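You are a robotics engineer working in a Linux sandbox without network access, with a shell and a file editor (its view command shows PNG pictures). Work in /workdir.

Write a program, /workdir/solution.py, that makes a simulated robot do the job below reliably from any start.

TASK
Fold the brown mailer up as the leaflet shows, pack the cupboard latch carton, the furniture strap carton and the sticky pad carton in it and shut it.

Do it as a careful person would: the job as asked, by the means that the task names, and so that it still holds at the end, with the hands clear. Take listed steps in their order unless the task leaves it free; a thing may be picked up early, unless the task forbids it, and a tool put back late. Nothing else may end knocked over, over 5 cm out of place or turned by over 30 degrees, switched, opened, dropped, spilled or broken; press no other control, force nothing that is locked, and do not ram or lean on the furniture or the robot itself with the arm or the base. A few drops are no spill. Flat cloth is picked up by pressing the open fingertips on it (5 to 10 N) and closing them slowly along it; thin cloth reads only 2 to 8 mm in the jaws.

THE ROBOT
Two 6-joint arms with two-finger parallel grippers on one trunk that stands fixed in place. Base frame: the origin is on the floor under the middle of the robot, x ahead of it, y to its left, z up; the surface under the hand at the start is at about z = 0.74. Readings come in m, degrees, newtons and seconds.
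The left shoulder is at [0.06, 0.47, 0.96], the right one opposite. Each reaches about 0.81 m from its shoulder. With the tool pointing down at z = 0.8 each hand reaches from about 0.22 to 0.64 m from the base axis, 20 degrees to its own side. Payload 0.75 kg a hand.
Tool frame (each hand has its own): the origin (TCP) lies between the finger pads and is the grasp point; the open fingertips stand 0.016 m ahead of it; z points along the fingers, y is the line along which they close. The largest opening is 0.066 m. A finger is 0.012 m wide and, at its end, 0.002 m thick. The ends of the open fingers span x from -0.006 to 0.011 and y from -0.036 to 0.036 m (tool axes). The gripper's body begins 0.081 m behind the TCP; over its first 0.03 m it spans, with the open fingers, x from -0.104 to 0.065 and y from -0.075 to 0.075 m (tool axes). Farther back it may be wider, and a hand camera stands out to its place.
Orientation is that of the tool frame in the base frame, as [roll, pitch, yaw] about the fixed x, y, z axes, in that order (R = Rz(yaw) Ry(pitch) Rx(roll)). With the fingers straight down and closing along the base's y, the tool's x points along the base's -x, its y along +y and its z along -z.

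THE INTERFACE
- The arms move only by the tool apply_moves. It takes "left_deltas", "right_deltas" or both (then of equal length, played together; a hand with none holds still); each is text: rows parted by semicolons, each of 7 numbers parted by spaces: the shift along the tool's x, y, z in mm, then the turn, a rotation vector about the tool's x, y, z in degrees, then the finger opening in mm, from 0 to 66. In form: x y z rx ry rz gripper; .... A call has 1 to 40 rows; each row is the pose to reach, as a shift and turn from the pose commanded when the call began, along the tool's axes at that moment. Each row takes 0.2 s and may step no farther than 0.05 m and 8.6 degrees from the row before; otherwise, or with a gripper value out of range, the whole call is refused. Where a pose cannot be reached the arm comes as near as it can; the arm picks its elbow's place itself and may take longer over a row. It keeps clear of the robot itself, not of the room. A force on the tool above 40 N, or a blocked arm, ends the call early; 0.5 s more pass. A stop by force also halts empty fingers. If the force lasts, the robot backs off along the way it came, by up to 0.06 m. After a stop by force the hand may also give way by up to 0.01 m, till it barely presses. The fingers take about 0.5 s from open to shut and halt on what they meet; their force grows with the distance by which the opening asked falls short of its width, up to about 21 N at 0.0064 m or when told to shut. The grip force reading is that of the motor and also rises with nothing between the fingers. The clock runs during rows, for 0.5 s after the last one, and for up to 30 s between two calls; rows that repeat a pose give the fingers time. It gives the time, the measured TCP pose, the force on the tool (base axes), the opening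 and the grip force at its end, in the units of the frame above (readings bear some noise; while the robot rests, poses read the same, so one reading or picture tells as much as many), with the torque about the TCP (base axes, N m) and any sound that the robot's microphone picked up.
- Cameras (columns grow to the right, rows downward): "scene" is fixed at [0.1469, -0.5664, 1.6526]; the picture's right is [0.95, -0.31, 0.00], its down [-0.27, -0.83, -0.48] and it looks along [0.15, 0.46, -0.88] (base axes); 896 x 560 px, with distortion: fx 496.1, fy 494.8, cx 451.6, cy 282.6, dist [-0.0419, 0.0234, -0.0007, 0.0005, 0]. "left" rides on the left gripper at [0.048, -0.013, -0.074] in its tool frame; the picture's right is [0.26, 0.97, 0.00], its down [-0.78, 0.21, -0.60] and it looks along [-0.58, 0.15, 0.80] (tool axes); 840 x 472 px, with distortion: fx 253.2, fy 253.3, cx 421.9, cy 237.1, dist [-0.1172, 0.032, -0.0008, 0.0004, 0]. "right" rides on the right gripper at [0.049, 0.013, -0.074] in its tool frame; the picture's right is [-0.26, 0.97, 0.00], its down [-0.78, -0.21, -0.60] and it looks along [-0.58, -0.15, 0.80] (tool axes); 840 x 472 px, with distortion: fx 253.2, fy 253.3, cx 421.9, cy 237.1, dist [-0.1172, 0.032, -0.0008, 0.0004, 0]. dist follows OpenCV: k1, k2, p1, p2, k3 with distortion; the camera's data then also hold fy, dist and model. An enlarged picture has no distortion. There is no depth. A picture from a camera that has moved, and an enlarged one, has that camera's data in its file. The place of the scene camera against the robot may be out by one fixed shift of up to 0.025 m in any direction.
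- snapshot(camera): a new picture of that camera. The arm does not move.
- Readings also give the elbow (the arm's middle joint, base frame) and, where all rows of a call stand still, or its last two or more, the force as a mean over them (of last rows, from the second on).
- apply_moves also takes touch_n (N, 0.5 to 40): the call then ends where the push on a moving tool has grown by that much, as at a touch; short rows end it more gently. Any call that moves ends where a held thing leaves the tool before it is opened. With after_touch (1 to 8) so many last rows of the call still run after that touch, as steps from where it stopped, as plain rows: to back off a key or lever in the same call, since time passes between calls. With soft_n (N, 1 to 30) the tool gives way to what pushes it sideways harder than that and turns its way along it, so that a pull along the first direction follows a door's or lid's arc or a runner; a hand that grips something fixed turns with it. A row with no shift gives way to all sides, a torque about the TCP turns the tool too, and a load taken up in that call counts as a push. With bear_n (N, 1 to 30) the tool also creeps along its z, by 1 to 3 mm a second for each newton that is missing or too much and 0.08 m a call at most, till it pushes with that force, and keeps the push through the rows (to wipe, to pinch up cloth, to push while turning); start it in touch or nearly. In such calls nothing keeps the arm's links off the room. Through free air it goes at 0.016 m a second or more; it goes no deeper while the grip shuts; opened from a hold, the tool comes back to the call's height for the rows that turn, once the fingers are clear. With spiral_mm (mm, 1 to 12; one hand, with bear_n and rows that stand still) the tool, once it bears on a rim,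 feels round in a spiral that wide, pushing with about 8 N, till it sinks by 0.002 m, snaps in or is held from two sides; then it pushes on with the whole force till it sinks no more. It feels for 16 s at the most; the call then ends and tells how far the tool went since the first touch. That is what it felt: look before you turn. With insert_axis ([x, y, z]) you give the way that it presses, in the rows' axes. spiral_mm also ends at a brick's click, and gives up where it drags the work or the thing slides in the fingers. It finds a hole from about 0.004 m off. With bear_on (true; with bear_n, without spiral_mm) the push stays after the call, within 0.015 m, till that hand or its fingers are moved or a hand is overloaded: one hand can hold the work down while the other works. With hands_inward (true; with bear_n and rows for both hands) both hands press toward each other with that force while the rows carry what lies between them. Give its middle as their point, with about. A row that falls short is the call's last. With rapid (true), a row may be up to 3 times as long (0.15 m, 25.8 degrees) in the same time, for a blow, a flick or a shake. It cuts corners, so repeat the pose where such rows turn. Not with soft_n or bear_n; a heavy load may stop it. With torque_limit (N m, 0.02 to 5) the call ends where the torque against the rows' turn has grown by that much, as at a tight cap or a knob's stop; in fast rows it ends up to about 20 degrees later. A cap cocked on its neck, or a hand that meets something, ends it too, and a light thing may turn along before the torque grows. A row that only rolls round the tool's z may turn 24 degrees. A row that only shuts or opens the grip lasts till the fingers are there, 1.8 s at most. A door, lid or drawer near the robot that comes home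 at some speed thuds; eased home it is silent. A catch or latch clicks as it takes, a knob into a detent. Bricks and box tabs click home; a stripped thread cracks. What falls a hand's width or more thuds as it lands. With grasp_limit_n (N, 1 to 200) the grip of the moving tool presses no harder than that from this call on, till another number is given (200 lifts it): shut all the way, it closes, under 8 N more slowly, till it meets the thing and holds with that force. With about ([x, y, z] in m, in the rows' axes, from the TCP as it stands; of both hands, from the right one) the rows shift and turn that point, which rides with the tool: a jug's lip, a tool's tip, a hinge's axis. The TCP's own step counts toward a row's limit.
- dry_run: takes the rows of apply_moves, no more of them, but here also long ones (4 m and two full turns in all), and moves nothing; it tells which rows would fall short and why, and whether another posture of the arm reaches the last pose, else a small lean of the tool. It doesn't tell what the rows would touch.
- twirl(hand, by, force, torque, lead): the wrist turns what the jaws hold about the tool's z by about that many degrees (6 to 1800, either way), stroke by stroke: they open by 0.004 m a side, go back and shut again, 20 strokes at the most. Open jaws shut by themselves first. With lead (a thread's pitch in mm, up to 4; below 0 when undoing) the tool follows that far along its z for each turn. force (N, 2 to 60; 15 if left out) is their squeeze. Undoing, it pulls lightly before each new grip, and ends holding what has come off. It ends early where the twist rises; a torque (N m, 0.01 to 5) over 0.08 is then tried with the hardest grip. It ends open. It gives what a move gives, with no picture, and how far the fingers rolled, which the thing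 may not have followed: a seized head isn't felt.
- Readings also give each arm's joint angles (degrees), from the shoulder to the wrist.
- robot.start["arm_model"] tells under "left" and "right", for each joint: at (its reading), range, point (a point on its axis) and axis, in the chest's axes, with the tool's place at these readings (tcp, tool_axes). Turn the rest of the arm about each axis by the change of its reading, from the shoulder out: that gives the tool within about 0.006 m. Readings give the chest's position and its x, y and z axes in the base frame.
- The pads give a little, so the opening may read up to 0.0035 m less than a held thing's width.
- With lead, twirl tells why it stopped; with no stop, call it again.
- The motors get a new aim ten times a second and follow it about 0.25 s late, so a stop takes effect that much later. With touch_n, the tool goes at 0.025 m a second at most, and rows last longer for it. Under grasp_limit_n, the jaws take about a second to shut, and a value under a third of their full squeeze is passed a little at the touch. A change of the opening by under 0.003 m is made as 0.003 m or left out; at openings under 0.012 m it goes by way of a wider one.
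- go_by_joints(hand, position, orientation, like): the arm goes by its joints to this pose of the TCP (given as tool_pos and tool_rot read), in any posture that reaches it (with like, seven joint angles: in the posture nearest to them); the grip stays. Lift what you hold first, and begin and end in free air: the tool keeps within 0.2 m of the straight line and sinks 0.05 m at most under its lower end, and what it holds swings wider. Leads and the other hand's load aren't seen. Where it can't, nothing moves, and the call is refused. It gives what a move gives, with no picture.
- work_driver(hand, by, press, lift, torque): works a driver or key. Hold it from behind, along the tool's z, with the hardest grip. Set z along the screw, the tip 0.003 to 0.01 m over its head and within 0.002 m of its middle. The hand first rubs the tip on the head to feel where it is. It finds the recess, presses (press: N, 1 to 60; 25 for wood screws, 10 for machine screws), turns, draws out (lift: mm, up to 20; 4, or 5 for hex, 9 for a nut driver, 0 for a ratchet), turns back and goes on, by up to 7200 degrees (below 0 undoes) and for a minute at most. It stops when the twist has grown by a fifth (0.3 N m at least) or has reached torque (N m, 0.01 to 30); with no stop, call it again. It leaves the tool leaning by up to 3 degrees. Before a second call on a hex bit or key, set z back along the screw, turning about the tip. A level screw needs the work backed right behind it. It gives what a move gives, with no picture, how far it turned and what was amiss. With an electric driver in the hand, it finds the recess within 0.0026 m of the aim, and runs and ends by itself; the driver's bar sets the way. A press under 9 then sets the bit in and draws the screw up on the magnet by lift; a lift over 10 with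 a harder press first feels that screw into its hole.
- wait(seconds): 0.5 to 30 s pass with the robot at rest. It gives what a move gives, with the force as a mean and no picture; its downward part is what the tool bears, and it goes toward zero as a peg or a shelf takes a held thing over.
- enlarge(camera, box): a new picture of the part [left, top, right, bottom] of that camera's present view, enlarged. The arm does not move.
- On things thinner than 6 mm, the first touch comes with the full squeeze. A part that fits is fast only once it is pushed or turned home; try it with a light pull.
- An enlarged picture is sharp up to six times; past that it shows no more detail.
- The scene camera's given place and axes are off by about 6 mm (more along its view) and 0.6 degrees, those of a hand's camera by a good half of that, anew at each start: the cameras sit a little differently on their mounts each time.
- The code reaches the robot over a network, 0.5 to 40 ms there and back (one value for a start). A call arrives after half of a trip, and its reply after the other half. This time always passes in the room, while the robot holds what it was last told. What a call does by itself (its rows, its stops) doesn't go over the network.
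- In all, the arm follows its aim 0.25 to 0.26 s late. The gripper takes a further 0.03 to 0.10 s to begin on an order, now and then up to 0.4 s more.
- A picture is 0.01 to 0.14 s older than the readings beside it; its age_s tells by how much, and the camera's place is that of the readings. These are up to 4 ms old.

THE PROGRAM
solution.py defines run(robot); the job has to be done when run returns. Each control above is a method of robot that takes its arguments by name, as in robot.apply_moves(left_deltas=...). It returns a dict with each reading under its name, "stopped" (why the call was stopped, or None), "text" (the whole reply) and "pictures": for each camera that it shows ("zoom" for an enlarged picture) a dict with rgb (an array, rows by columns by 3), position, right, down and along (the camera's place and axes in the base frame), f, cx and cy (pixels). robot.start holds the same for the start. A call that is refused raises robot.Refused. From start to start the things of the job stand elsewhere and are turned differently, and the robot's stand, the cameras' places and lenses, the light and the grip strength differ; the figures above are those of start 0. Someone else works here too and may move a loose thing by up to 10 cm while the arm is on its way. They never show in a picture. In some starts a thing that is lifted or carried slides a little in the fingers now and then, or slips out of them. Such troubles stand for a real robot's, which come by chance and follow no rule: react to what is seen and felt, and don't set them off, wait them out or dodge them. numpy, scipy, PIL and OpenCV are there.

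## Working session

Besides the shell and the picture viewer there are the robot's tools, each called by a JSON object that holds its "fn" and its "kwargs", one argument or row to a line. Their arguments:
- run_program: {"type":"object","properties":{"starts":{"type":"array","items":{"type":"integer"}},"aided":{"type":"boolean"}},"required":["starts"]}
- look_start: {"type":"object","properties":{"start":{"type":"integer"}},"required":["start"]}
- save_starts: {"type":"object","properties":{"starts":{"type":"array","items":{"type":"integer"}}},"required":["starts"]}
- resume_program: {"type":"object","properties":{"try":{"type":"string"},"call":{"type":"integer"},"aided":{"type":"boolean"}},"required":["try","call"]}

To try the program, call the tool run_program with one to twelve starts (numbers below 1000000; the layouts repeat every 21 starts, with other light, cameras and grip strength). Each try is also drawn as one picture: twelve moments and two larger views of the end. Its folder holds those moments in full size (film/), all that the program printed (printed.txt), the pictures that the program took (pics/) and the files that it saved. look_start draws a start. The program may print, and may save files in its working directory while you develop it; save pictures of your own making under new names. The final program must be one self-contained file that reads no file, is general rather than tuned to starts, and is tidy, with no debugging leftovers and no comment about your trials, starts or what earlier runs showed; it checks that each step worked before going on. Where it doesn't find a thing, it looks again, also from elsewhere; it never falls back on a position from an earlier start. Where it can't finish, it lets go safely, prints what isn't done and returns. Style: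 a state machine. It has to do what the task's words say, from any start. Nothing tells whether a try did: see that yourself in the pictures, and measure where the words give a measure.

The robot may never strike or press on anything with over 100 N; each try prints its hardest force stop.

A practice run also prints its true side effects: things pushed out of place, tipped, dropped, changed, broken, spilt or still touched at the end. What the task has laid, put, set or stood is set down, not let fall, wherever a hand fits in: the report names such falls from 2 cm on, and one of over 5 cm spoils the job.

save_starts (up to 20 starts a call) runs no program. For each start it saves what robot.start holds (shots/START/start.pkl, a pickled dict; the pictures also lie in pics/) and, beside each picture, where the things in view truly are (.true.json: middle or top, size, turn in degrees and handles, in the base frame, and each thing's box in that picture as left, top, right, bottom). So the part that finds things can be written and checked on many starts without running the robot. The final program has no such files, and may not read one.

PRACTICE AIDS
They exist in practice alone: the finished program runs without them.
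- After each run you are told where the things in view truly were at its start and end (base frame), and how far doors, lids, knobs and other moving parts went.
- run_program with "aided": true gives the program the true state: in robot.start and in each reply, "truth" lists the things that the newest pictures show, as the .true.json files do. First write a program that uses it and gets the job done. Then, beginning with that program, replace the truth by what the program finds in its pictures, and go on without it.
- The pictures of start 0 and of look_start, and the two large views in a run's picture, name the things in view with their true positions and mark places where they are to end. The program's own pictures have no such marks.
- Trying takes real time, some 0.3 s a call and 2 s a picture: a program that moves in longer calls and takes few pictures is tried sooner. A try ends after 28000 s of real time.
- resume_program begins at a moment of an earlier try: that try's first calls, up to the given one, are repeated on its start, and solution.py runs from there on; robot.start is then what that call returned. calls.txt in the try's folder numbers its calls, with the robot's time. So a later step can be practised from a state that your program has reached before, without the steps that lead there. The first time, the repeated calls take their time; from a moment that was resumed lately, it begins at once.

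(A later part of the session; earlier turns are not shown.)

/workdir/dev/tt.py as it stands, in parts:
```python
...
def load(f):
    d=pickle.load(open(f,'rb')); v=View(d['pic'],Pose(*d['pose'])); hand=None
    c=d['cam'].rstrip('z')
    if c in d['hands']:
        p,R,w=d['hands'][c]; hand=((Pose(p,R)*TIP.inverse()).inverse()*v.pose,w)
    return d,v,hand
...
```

View /workdir/v/a.png

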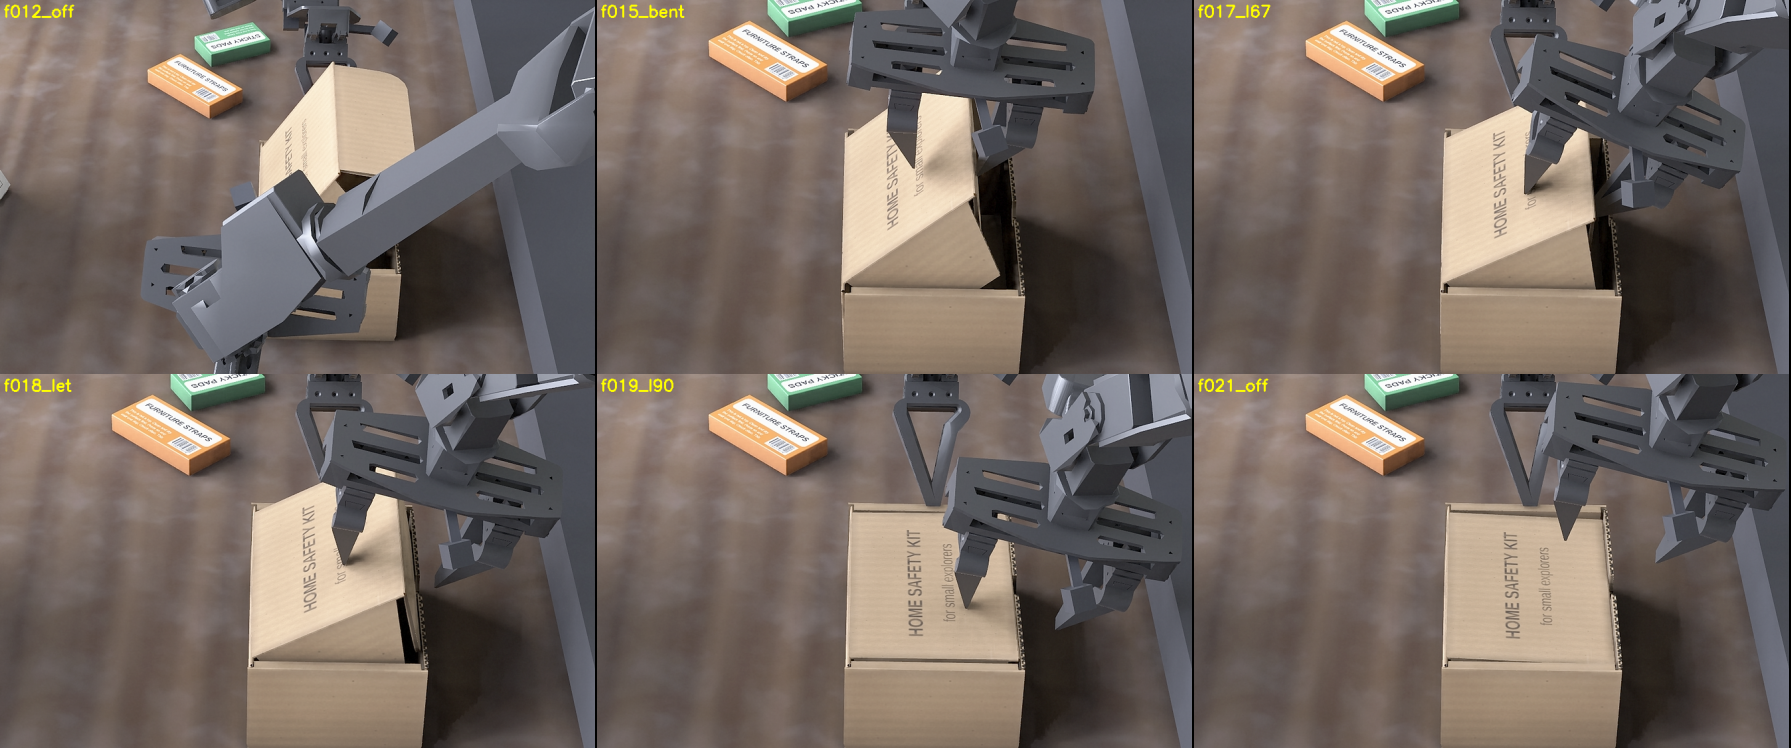

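```bash
cd /workdir; python3 - <<'E'
import pickle,cv2,numpy as np
ims=[]
for n in range(20):
    d=pickle.load(open(f'shots/{n}/start.pkl','rb'))
    im=cv2.resize(d['pictures']['scene']['rgb'][:,:,::-1],(448,280),interpolation=cv2.INTER_AREA).copy()
    cv2.putText(im,str(n),(5,20),0,.7,(0,255,255),2); ims.append(im)
    print(n,np.round(np.array(d['pictures']['scene']['position'])*1000),np.round(np.array(d['left_tool_pos'])*1000),np.round(np.array(d['right_tool_pos'])*1000))
cv2.imwrite('v/a.png',np.vstack([np.hstack(ims[i:i+4]) for i in range(0,20,4)]))
E
```

```text
0 [ 147. -566. 1653.] [349.  44. 969.] [ 385. -380.  970.]
1 [  82. -267. 1745.] [ 340.   93. 1044.] [ 365. -203. 1043.]
2 [ 406. 1052. 1614.] [ 278.   79. 1053.] [ 324. -263. 1068.]
3 [ 275.  734. 1474.] [ 342.   88. 1017.] [ 366. -201. 1016.]
4 [  88.  752. 1407.] [287. -10. 944.] [ 454. -373.  989.]
5 [-179.  869. 1557.] [ 277.   82. 1059.] [ 432. -252.  968.]
6 [-166.  578. 1855.] [287. -10. 943.] [ 366. -323. 1062.]
7 [  89.  946. 1647.] [286. -17. 964.] [ 259. -360. 1045.]
8 [ 141. -375. 2059.] [ 323.  142. 1012.] [ 328. -127. 1003.]
9 [ 171.  924. 1752.] [ 333.  118. 1020.] [ 385. -240. 1031.]
10 [ 241.  684. 1566.] [ 288.    2. 1050.] [ 372. -349.  993.]
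11 [ 371.  767. 1358.] [ 326.  136. 1048.] [ 390. -228. 1035.]
12 [ 205. 1099. 1510.] [ 348.   52. 1032.] [ 420. -368. 1008.]
13 [ 148.    4. 1802.] [454. 256. 966.] [ 330. -123. 1005.]
14 [ 220.  771. 1470.] [ 347.   59. 1036.] [ 360. -303. 1036.]
15 [-990. 1216. 2050.] [ 348.   54. 1000.] [ 396. -366. 1074.]
16 [  54. -525. 1580.] [ 288.   13. 1038.] [ 395. -372. 1009.]
17 [-162.  460. 1863.] [ 330.  127. 1046.] [ 318. -152. 1046.]
18 [ -95. -654. 1913.] [ 343.   81. 1032.] [ 372. -190. 1026.]
19 [ -46. -514. 1517.] [ 352.   19. 1010.] [ 430. -380.  980.]
```

View /workdir/v/a.png

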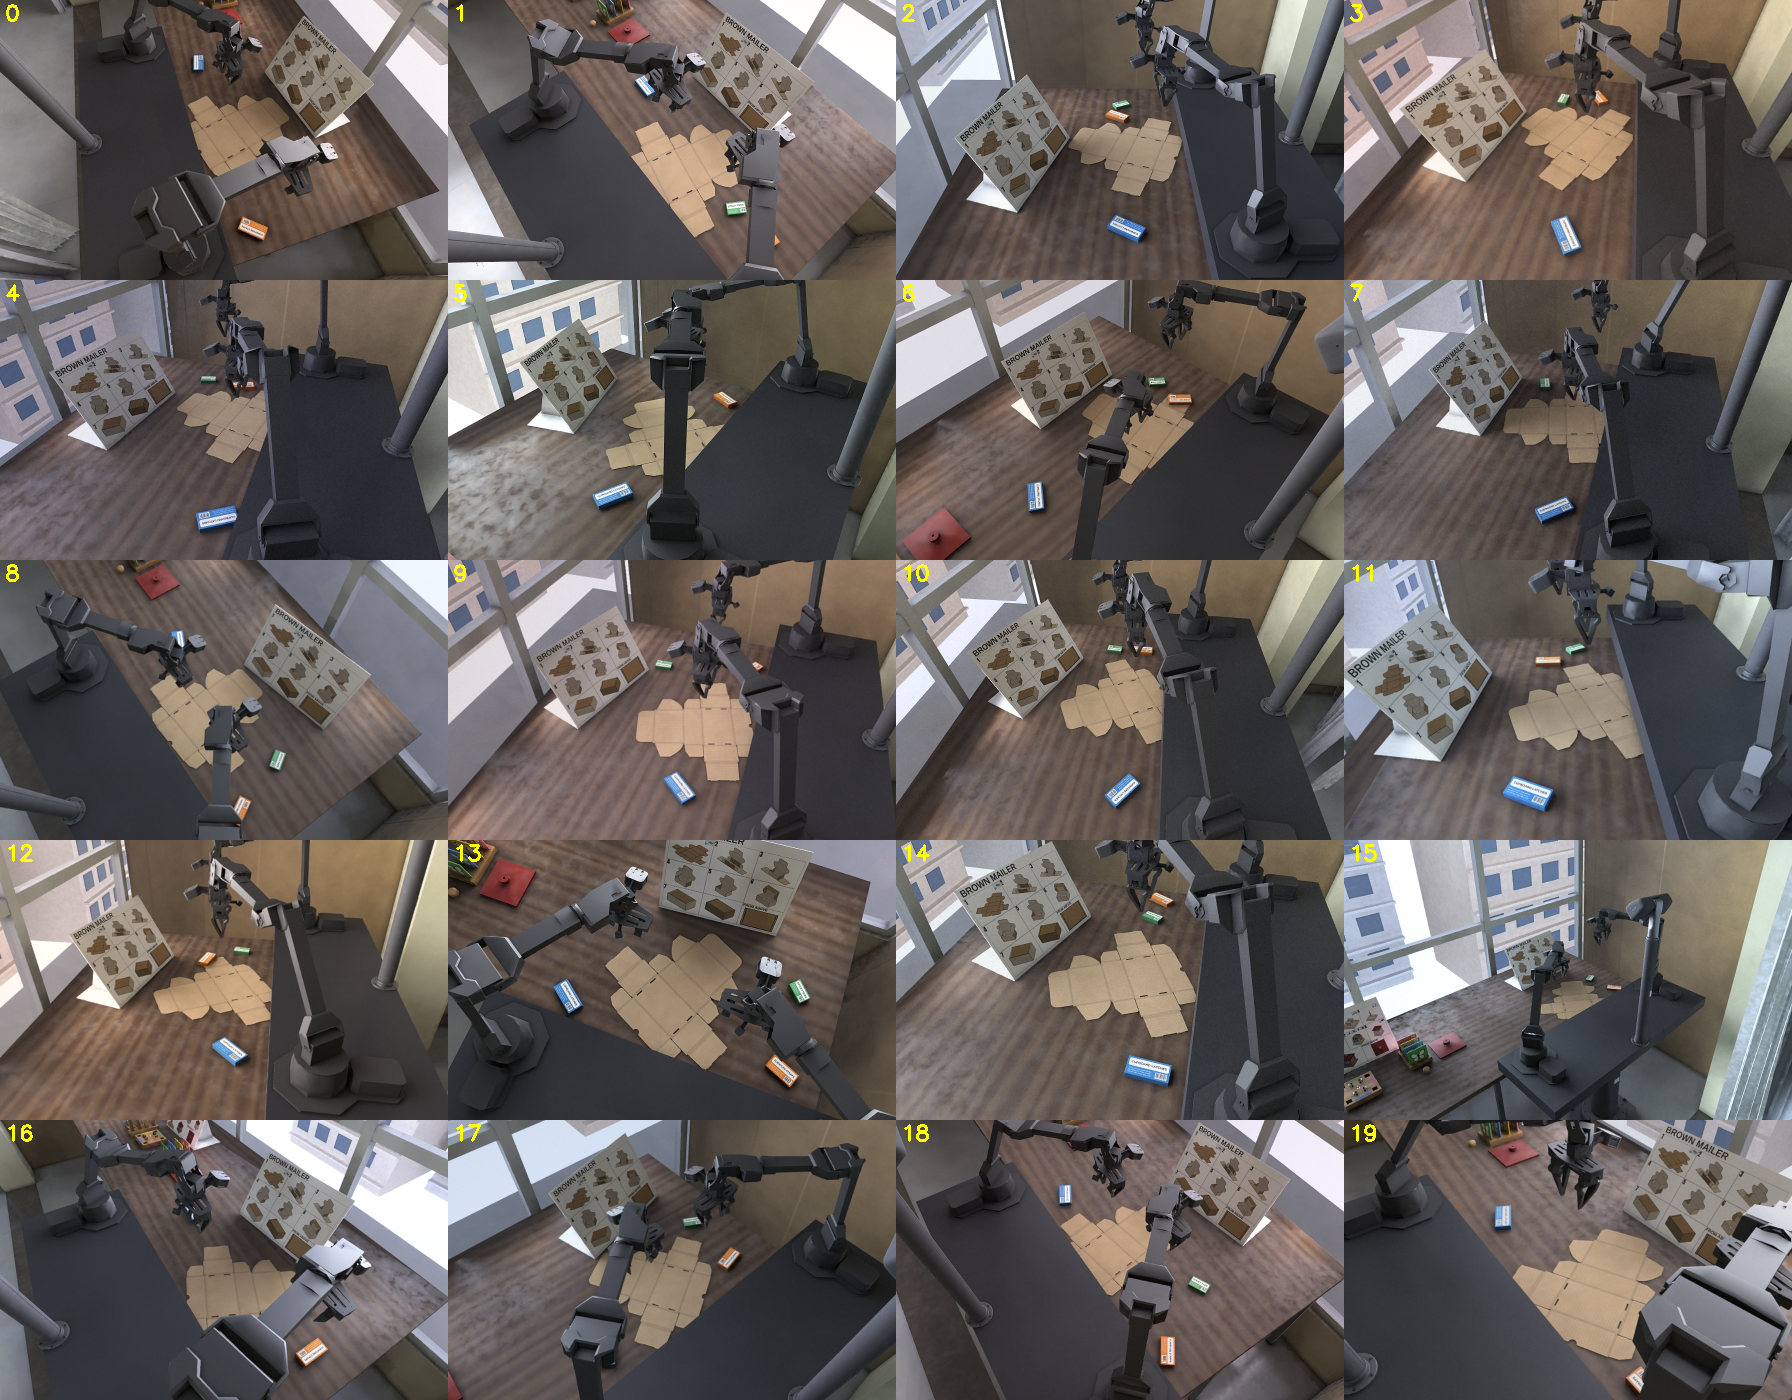

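```bash
cd /workdir; awk '/^SWING/,0' runs/026_start2/solution.py | cut -c1-220; cat runs/026_start2/printed.txt | cut -c1-150 | grep -v '^a \|lift\]' | head -50; cat dev/e8.py dev/e12.py; sed -n 1,32p dev/chk.py; python3 -c "
import numpy as np; print(np.load('poses.npy').round().astype(int).tolist())"
```

```text
SWING = {"back": dict(su=1, cam=-1, ear=(50, 42, 25, 0, -25, -48, -62), beta=(15, 15, 15, 15, 15, 15, 15), hold=-22),
         "front": dict(su=-1, cam=-1, ear=(50, 42, 25, 0, -25, -45, -55), beta=(0, 10, 24, 29, 29, 29, 29), hold=-12)}


def fold_wall(m, box, end, C):
    L, R = m.arms['left'], m.arms['right']; S = SWING[end]; su = S['su']; wall, ear = end + ' wall', f'left {end} ear'
    press(m, R, box.pose, (S['hold'], -15), (0, -.15, 1), (0, -1, 0), 22, rise=100)
    m.move({L: [Way(box.pose * Pose((101 * su, 125, 45), tool_axes((0, .15, 1), (-1, 0, 0))), 50)]}); observe(m, box, [L, R], 6)
    lift_edge(m, L, box, ear, (101 * su, 141.5), 50, (-1, 0, 0), force=6)
    r = [47]
    def fork(a, w=0, out=9, push=None, z=1.4, beta=None):
        e, b = (np.interp(a, (0, 30, 60, 90, 110, 130, 150), S[k]) for k in ('ear', 'beta')); b = b if beta is None else beta
        E = box.bent({wall: a, ear: e}).panel(ear)
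        return Way(E * Pose((su * (56.5 + r[0]), 90 + out, z), tool_axes((su * sin(b), cos(b), 0), (S['cam'], 0, 0))), w, push=push)
    def force(a, radial=0):
        W = box.bent({wall: a}).panel(wall).R
        return W[:, 2] * 4 * (.45 * a + 6) / r[0] - su * radial * W[:, 0]
    m.move({L: [fork(0, 30, 45, (0, 0, 0), 15, 0), fork(0, 14, 25, z=6), fork(0, 14, 9, z=6)]}, step=10, free=False); rep(m, L, 'in', box.pose)
    m.move({L: [fork(0), Way(dwell=2)]}, free=False); rep(m, L, 'pinch', box.pose); peek(m, L, 'pinch', 250)
    m.move({L: [fork(x, push=force(x)) for x in np.linspace(0, 90, 10)[1:]]}, step=10, free=False); rep(m, L, 'a90', box.pose); film(m, C, 600, 'a90')
    box.angles[wall] = 90
    if not globals().get('FAKE'): r[0] = L.pose.p[2] - TABLE - 1.4 - 9 * sin(S['beta'][3]) * 0
    m.move({L: [fork(92, push=force(92, 6))]}, free=False)
    let_up(m, [R], 15); m.move({R: [R.goal.shifted((0, 0, 70)), R.goal.shifted((0, -160, 70))]})
    press(m, R, box.pose, (0, -185), Z, (0, -1, 0), 18, rise=60); rep(m, L, 'alone', box.pose); film(m, C, 600, 'alone')
    m.move({L: [fork(x, push=force(x, 4)) for x in np.linspace(92, 135, 6)[1:]]}, step=10, free=False); rep(m, L, 'a135', box.pose); film(m, C, 600, 'a135')
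    m.move({L: [fork(x, push=force(x, 2) - f * Z) for x, f in ((143, 4), (150, 10))]}, step=10, free=False); rep(m, L, 'a150', box.pose); film(m, C, 600, 'a150')
    m.move({L: [fork(x, push=force(x) * max(0, x - 80) / 70) for x in np.linspace(140, 80, 7)]}, step=10, free=False); rep(m, L, 'back', box.pose)
    box.angles[wall] = 80
    m.move({L: [fork(80, 36), Way(dwell=2), fork(80, 36, 80)]}, step=15, free=False); let_up(m, [R], 60); film(m, C, 600, 'free')
def run(robot):
    m,ex=restore(robot,'/workdir/runs/024_start2/ck_front.pkl'); L,R=m.arms['left'],m.arms['right']
    box=Mailer(ex['blank'],{'back wall':80,'left back ear':-25,'right back ear':-12}); C=vec(390,0,780); B=box.pose
    m.move({L:[L.goal.shifted((0,130,0)),B*Pose((-100,150,60),tool_axes((0,.15,1),(-1,0,0)))],R:[B*Pose((-12,-130,110),tool_axes((0,-.15,1),(0,-1,0)))]})
    observe(m,box,[L,R],10)
    fold_wall(m,box,'front',C)
    observe(m,box,[L,R],30,loose={'front wall':5})
    checkpoint(m,'front',box=box)
run=guarded(run)
  <2 obs> [393.8  19.3] -2.8  358/398 | lfe=0 rbe=-12 B 394 19 0 -2 t0
  <4 obs> [394.4  19.5] -2.7  200/217 | bw=80 lbe=-25 lfe=0 rbe=-12 B 394 19 0 -2 t0
down at [ 1.96  0.76 -0.21]
edge at [ 1.61 -0.49 -0.16]
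lifted to [-3.38 -1.18 -3.04]
in l t241.1 tip [-100.6   92.3   10.3] err [ 2.9 -0.1 -0.9] F [-2.8  2.5  1.8] w14.9
pinch l t242.4 tip [-100.6   94.5    7.9] err [ 2.8 -1.5 -0.4] F [ 3.9 -4.5 -0.3] w1.9
  [5 pinch] bw=80 fw=1 lbe=-25 lfe=49 rbe=-12 B 394 18 0 -2 t0
a90 l t247.0 tip [-56.2  99.7  44.1] err [ 0.4  0.7 -4.3] F [-0.9  1.9 -8.6] w2.2
  [6 a90] bw=80 fw=90 lbe=-25 lfe=0 rbe=-12 B 394 18 0 -2 t0
alone l t256.7 tip [-51.6  98.6  43.5] err [ 3.8 -0.6 -0.7] F [-3.8  3.2 13.4] w2.2
  [7 alone] fw=93 lbe=-25 lfe=-1 rbe=-12 B 398 18 1 -1 t0
a135 l t259.7 tip [-28.4  95.4  36.7] err [ 2.5 -0.8  0.3] F [-3.4  1.1 10.8] w2.2
  [8 a135] fw=135 lbe=-25 lfe=-45 rbe=-12 B 399 18 1 -1 t0
a150 l t261.3 tip [-22.6  94.3  31.4] err [ 0.5 -0.9  2.2] F [-6.9  2.8 24.6] w2.2
  [9 a150] fw=145 lbe=-25 lfe=-50 rbe=-12 rfe=-14 B 399 18 0 -1 t0
back l t266.3 tip [-59.6  98.3  43. ] err [ 3.  -0.7 -0.7] F [-2.   0.9  3.9] w1.9
  [10 free] lbe=-25 lfe=-5 low=0 rbe=-12 rfe=-5 B 399 17 0 -2 t0
  <12 obs> [398.  18.] -2.0 fw=84~1.8 172/212 | lbe=-25 lfe=-5 low=0 rbe=-12 rfe=-5 B 399 17 0 -2 t0
CHECKPOINT front call 241
def run(robot):
    m,ex=restore(robot,'/workdir/runs/026_start2/ck_front.pkl'); L,R=m.arms['left'],m.arms['right']
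    box=ex['box']; box.angles['front wall']=77; box.angles['left front ear']=-5; C=vec(390,0,780); B=box.pose
    m.move({L:[L.goal.shifted((0,0,60))]})
    for A,H in ((L,R),(R,L)):
        hold_base(m,H,box)
        observe(m,box,[H,A],12)
        for end in ('front','back'):
            fold_ear(m,A,box,end,C); box.angles[f'{A.name} {end} ear']=90
        film(m,C,500,'ears')
        m.move({A:[Pose(box.pose((0,230*A.side,120)),A.goal.R),Way(box.pose*Pose((0,200*A.side,130),tool_axes((0,.25*A.side,1),(0,A.side,0))),roomy=True)]})
        if A is L:
            let_up(m,[H],110); m.move({H:[H.goal.shifted((0,180*H.side,20))]})
    observe(m,box,[L,R],6,loose={k:5 for k in CREASES if 'ear' in k or k in('front wall','back wall')})
    checkpoint(m,'ears',box=box)
def run(robot):
    m,ex=restore(robot,'/workdir/runs/050_start2/ck_raised.pkl'); L,R=m.arms['left'],m.arms['right']
    box=ex['box']; C=vec(400,40,780)
    roll_side(m,L,R,box,C)
    box.angles.update({'left outer wall':90,'left wall top':92,'left inner wall':88})
    checkpoint(m,'formed',box=box)
for _f in ('core','vision0','box'): exec(open('/workdir/dev/%s.py'%_f).read())
np.set_printoptions(precision=1, suppress=True, linewidth=170)
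def _fr(z0,x0,y0,z1,x1,y1,n=5):
    P=[]
    for t in np.linspace(0,1,max(2,int(abs(z1-z0)/5))):
        xa=np.array(x0)*(1-t)+np.array(x1)*t; ya=np.array(y0)*(1-t)+np.array(y1)*t; z=-(z0*(1-t)+z1*t)
        nx=max(2,int(abs(xa[1]-xa[0])/6)+1); ny=max(2,int(abs(ya[1]-ya[0])/6)+1)
        for i,x in enumerate(np.linspace(*xa,nx)):
            for j,y in enumerate(np.linspace(*ya,ny)):
                if i in(0,nx-1) or j in(0,ny-1) or t in(0,1): P.append((x,y,z))
    return np.array(P)
_FING=np.vstack([_fr(0,(-4.9,4.9),(0,1.7),50,(-25,22),(4.9,24)),_fr(50,(-25,22),(4.9,24),81,(-28,25),(8,37))])
_BODY={'rail':_fr(81,(-22,18),(-75,75),110,(-22,18),(-75,75)),'cam':_fr(90,(25,63),(-22,22),125,(25,63),(-22,22)),
 'dummy':_fr(116,(-107,-30),(-22,22),156,(-107,-30),(-22,22)),'wrist':_fr(110,(-30,30),(-32,32),235,(-30,30),(-32,32))}
def parts(pose,w):
    F=np.vstack([_FING+(0,w/2,0),(_FING+(0,w/2,0))*(1,-1,1)])
    d={'tip':F[F[:,2]>-12],'fing':F[F[:,2]<=-12]}|_BODY
    return {k:pose(v) for k,v in d.items()}
def poly_dist(poly,Q):
    a=poly;b=np.roll(poly,-1,0);e=b-a
    t=np.clip(((Q[:,None,:2]-a)*e).sum(-1)/(e*e).sum(-1),0,1); d=np.linalg.norm(Q[:,None,:2]-a-t[...,None]*e,axis=-1).min(1)
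    cr=e[:,0]*(Q[:,None,1]-a[:,1])-e[:,1]*(Q[:,None,0]-a[:,0]); ins=(cr<=0).all(1)|(cr>=0).all(1)
    return np.hypot(np.where(ins,0,d),Q[:,2]-1.4)-1.4
NEAR={1:vec(45,0,100,0,70,0),-1:vec(45,0,100,0,70,0)}
def check(tag,side,pose,w,box=None,other=None,lim=12,skip=(),leaf=600):
    q=backward(side,pose*TIP.inverse(),NEAR[side]); out=[]
    if q is not None: NEAR[side]=q
    P=parts(pose,w)
    for k,p in P.items():
        if k!='tip' and p[:,2].min()-TABLE<lim: out.append('%s/table %.0f'%(k,p[:,2].min()-TABLE))
        d=np.hypot(np.maximum(p[:,0]-170,0),np.maximum(p[:,2]-833,0)).min()
        if d<lim+10: out.append('%s/platform %.0f'%(k,d))
[[0, 0, 0], [0, 0, 0], [0, 0, 0], [0, 0, 0], [0, 0, 0], [0, 0, -1], [0, 0, 0], [0, 0, 0], [0, 0, 0], [0, 0, 0], [0, 0, 0], [0, 0, 0], [0, 0, 1], [0, 0, 0], [0, 0, 0], [0, 0, -1], [0, 0, 0], [0, 0, 1], [0, 0, 0], [0, 0, 1]]
```

```bash
cd /workdir; ls shots/3 shots/3/pics; python3 - <<'E'
import json,glob,numpy as np
for n in range(20):
    T={}
    for f in glob.glob(f'shots/{n}/pics/*.true.json'):
        d=json.load(open(f)); d=d if isinstance(d,list) else d.get('things',d)
        for t in d: T[t['name']]=t
    if n==0: print(T['brown mailer'],T['cupboard latch carton'])
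    g=lambda k:(round(T[k]['centre'][0]*1000),round(T[k]['centre'][1]*1000),round(T[k]['yaw'])) if k in T else None
    m=g('brown mailer'); print(n,(m[0],m[1],m[2]+90) if m else None,*[(g(k),round(np.hypot(g(k)[0]-60,abs(g(k)[1])-470))) if k in T else None for k in('cupboard latch carton','furniture strap carton','sticky pad carton')])
E
```

```text
shots/3:
pics
start.pkl

shots/3/pics:
000_left.json
000_left.png
000_left.true.json
000_right.json
000_right.png
000_right.true.json
000_scene.json
000_scene.png
000_scene.true.json
{'name': 'brown mailer', 'centre': [0.301, -0.075, 0.741], 'size': [0.186, 0.113, 0.003], 'yaw': -75.0, 'tilt': 0, 'foot_top_z': [0.74, 0.743], 'box': [196, -45, 411, 111]} {'name': 'cupboard latch carton', 'centre': [0.304, 0.376, 0.748], 'size': [0.105, 0.05, 0.017], 'yaw': 76.0, 'tilt': 0, 'foot_top_z': [0.74, 0.757], 'box': [614, 138, 693, 213]}
0 (301, -75, 15) ((304, 376, 76), 261) ((282, -457, 139), 222) ((483, -263, 124), 471)
1 (265, -19, -12) ((427, 373, 87), 380) ((389, -391, 80), 338) ((368, -262, -32), 372)
2 (323, -35, -19) ((394, 347, -29), 356) ((433, -279, 149), 419) ((417, -375, 26), 369)
3 (341, -25, -26) ((358, 362, 123), 317) ((340, -331, -56), 313) ((497, -289, -96), 473)
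4 (273, -112, -10) ((238, 341, 33), 220) ((366, -356, -156), 327) ((539, -358, -162), 492)
5 (313, 41, -38) ((341, 345, -118), 308) ((295, -305, 155), 287) ((515, -247, -71), 507)
6 (301, -150, 8) ((428, 332, 144), 393) ((326, -365, 42), 286) ((464, -388, 46), 412)
7 (285, -137, 15) ((275, 312, -140), 267) ((266, -467, -56), 206) ((487, -342, 108), 446)
8 (311, 50, 5) ((454, 399, -115), 400) ((259, -317, 28), 251) ((483, -250, -148), 477)
9 (309, 18, 18) ((358, 319, 143), 334) ((246, -340, -119), 227) ((618, -249, 5), 600)
10 (291, -82, 28) ((287, 332, 51), 266) ((282, -386, -179), 237) ((418, -379, -3), 369)
11 (251, 15, 21) ((460, 358, 158), 415) ((441, -230, 2), 450) ((332, -329, 31), 306)
12 (324, -58, 30) ((290, 308, 138), 281) ((458, -244, -105), 458) ((318, -347, -7), 286)
13 (324, 98, -26) ((242, 402, -126), 194) ((257, -316, -113), 250) ((520, -302, -136), 490)
14 (337, 7, 27) ((265, 344, 178), 241) ((361, -457, 150), 301) ((371, -316, 158), 347)
15 (324, -86, -34) ((265, 318, 178), 255) ((298, -396, 36), 249) ((498, -371, 114), 449)
16 (314, -88, -26) ((433, 357, 84), 390) ((442, -423, -179), 385) ((514, -292, -17), 488)
17 (357, -15, 31) ((311, 303, -33), 301) ((304, -263, 101), 320) ((534, -287, -120), 508)
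18 (294, 24, 10) ((302, 382, -118), 258) ((252, -408, -127), 202) ((496, -275, -67), 478)
19 (328, -94, 30) ((313, 348, -120), 281) ((281, -349, 91), 252) ((399, -396, -14), 347)
```

```bash
cd /workdir; python3 - <<'E'
import json,glob,numpy as np,cv2,pickle
import matplotlib
E
python3 - <<'E'
import json,glob,numpy as np,cv2,pickle
tiles={k:[] for k in('cupboard latch carton','furniture strap carton','sticky pad carton')}
for n in range(20):
    for c in('left','right'):
        im=cv2.imread(f'/workdir/shots/{n}/pics/000_{c}.png'); d=json.load(open(f'/workdir/shots/{n}/pics/000_{c}.true.json')); d=d if isinstance(d,list) else d.get('things',d)
        for t in d:
            if t['name'] in tiles:
                l,tp,r,b=t['box']
                if l<0 or tp<0 or r>840 or b>472: continue
                cx,cy=(l+r)//2,(tp+b)//2
                P=cv2.copyMakeBorder(im,60,60,60,60,0)[cy+10:cy+110,cx+10:cx+110].copy()
                cv2.putText(P,f'{n}{c[0]}',(1,10),0,.35,(0,255,255),1); tiles[t['name']].append(P)
rows=[]
for k,v in tiles.items():
    v=v[:32]; v+= [np.zeros_like(v[0])]*(32-len(v)); rows+=[np.hstack(v[:16]),np.hstack(v[16:])]
cv2.imwrite('/workdir/v/a.png',np.vstack(rows))
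E
```

```text
Traceback (most recent call last):
  File "<stdin>", line 2, in <module>
ModuleNotFoundError: No module named 'matplotlib'
Traceback (most recent call last):
  File "<stdin>", line 8, in <module>
KeyError: 'box'
```

View /workdir/v/a.png

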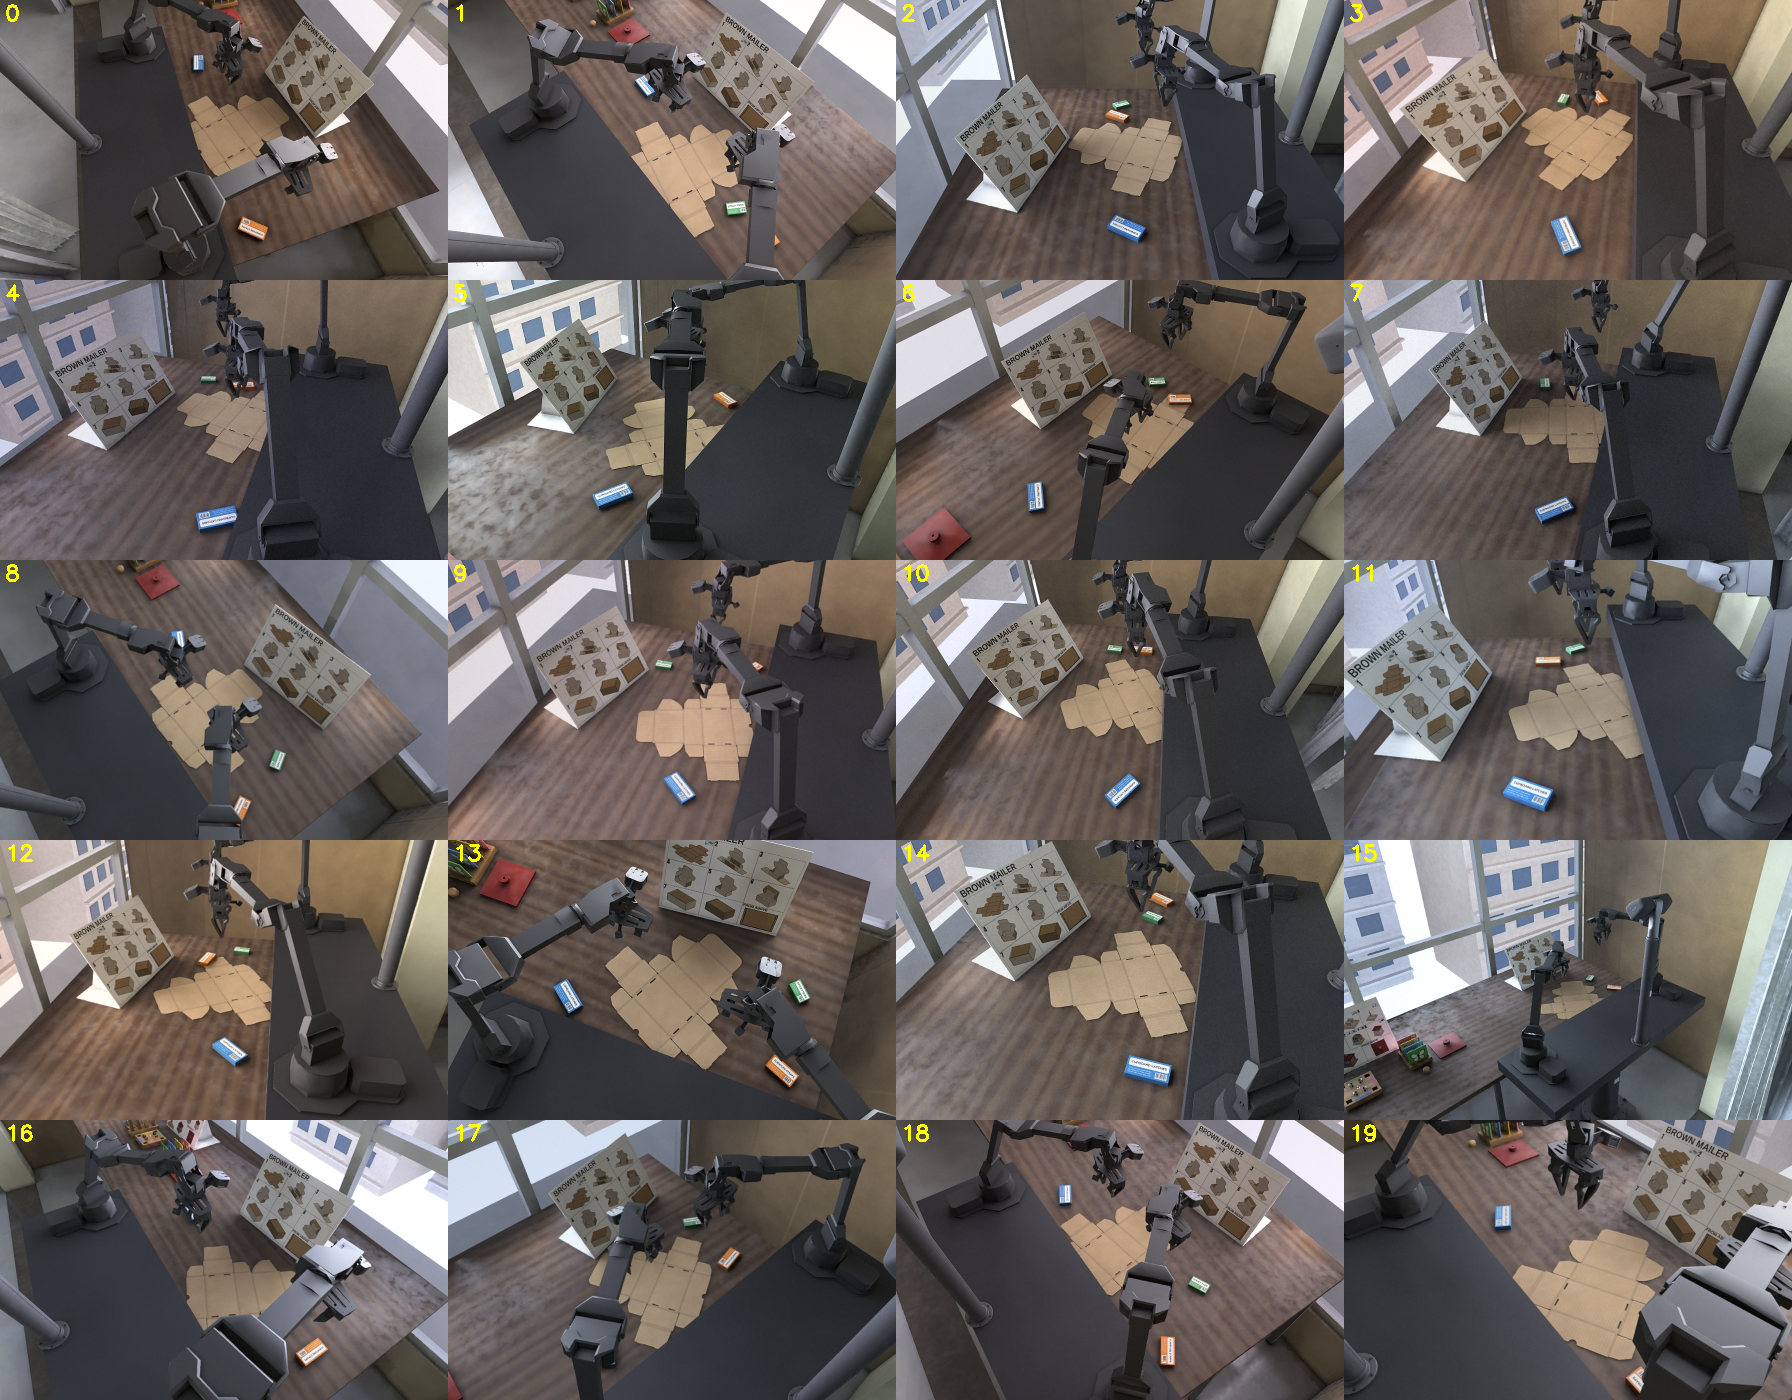

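```bash
cd /workdir; python3 - <<'E'
import json,glob,numpy as np,cv2,pickle
tiles={k:[] for k in('cupboard latch carton','furniture strap carton','sticky pad carton')}
for n in range(20):
    for c in('left','right'):
        im=cv2.imread(f'/workdir/shots/{n}/pics/000_{c}.png'); d=json.load(open(f'/workdir/shots/{n}/pics/000_{c}.true.json')); d=d if isinstance(d,list) else d.get('things',d)
        for t in d:
            if t['name'] in tiles and 'box' in t:
                l,tp,r,b=t['box']
                if l<0 or tp<0 or r>840 or b>472: continue
                cx,cy=(l+r)//2,(tp+b)//2
                P=cv2.copyMakeBorder(im,60,60,60,60,0)[cy+10:cy+110,cx+10:cx+110].copy()
                cv2.putText(P,f'{n}{c[0]}',(1,10),0,.35,(0,255,255),1); tiles[t['name']].append(P)
rows=[]
for k,v in tiles.items():
    print(k,len(v)); v=v[:14]; v+= [np.zeros_like(v[0])]*(14-len(v)); rows+=[np.hstack(v)]
cv2.imwrite('/workdir/v/a.png',np.vstack(rows))
E
```

```text
cupboard latch carton 19
furniture strap carton 16
sticky pad carton 29
```

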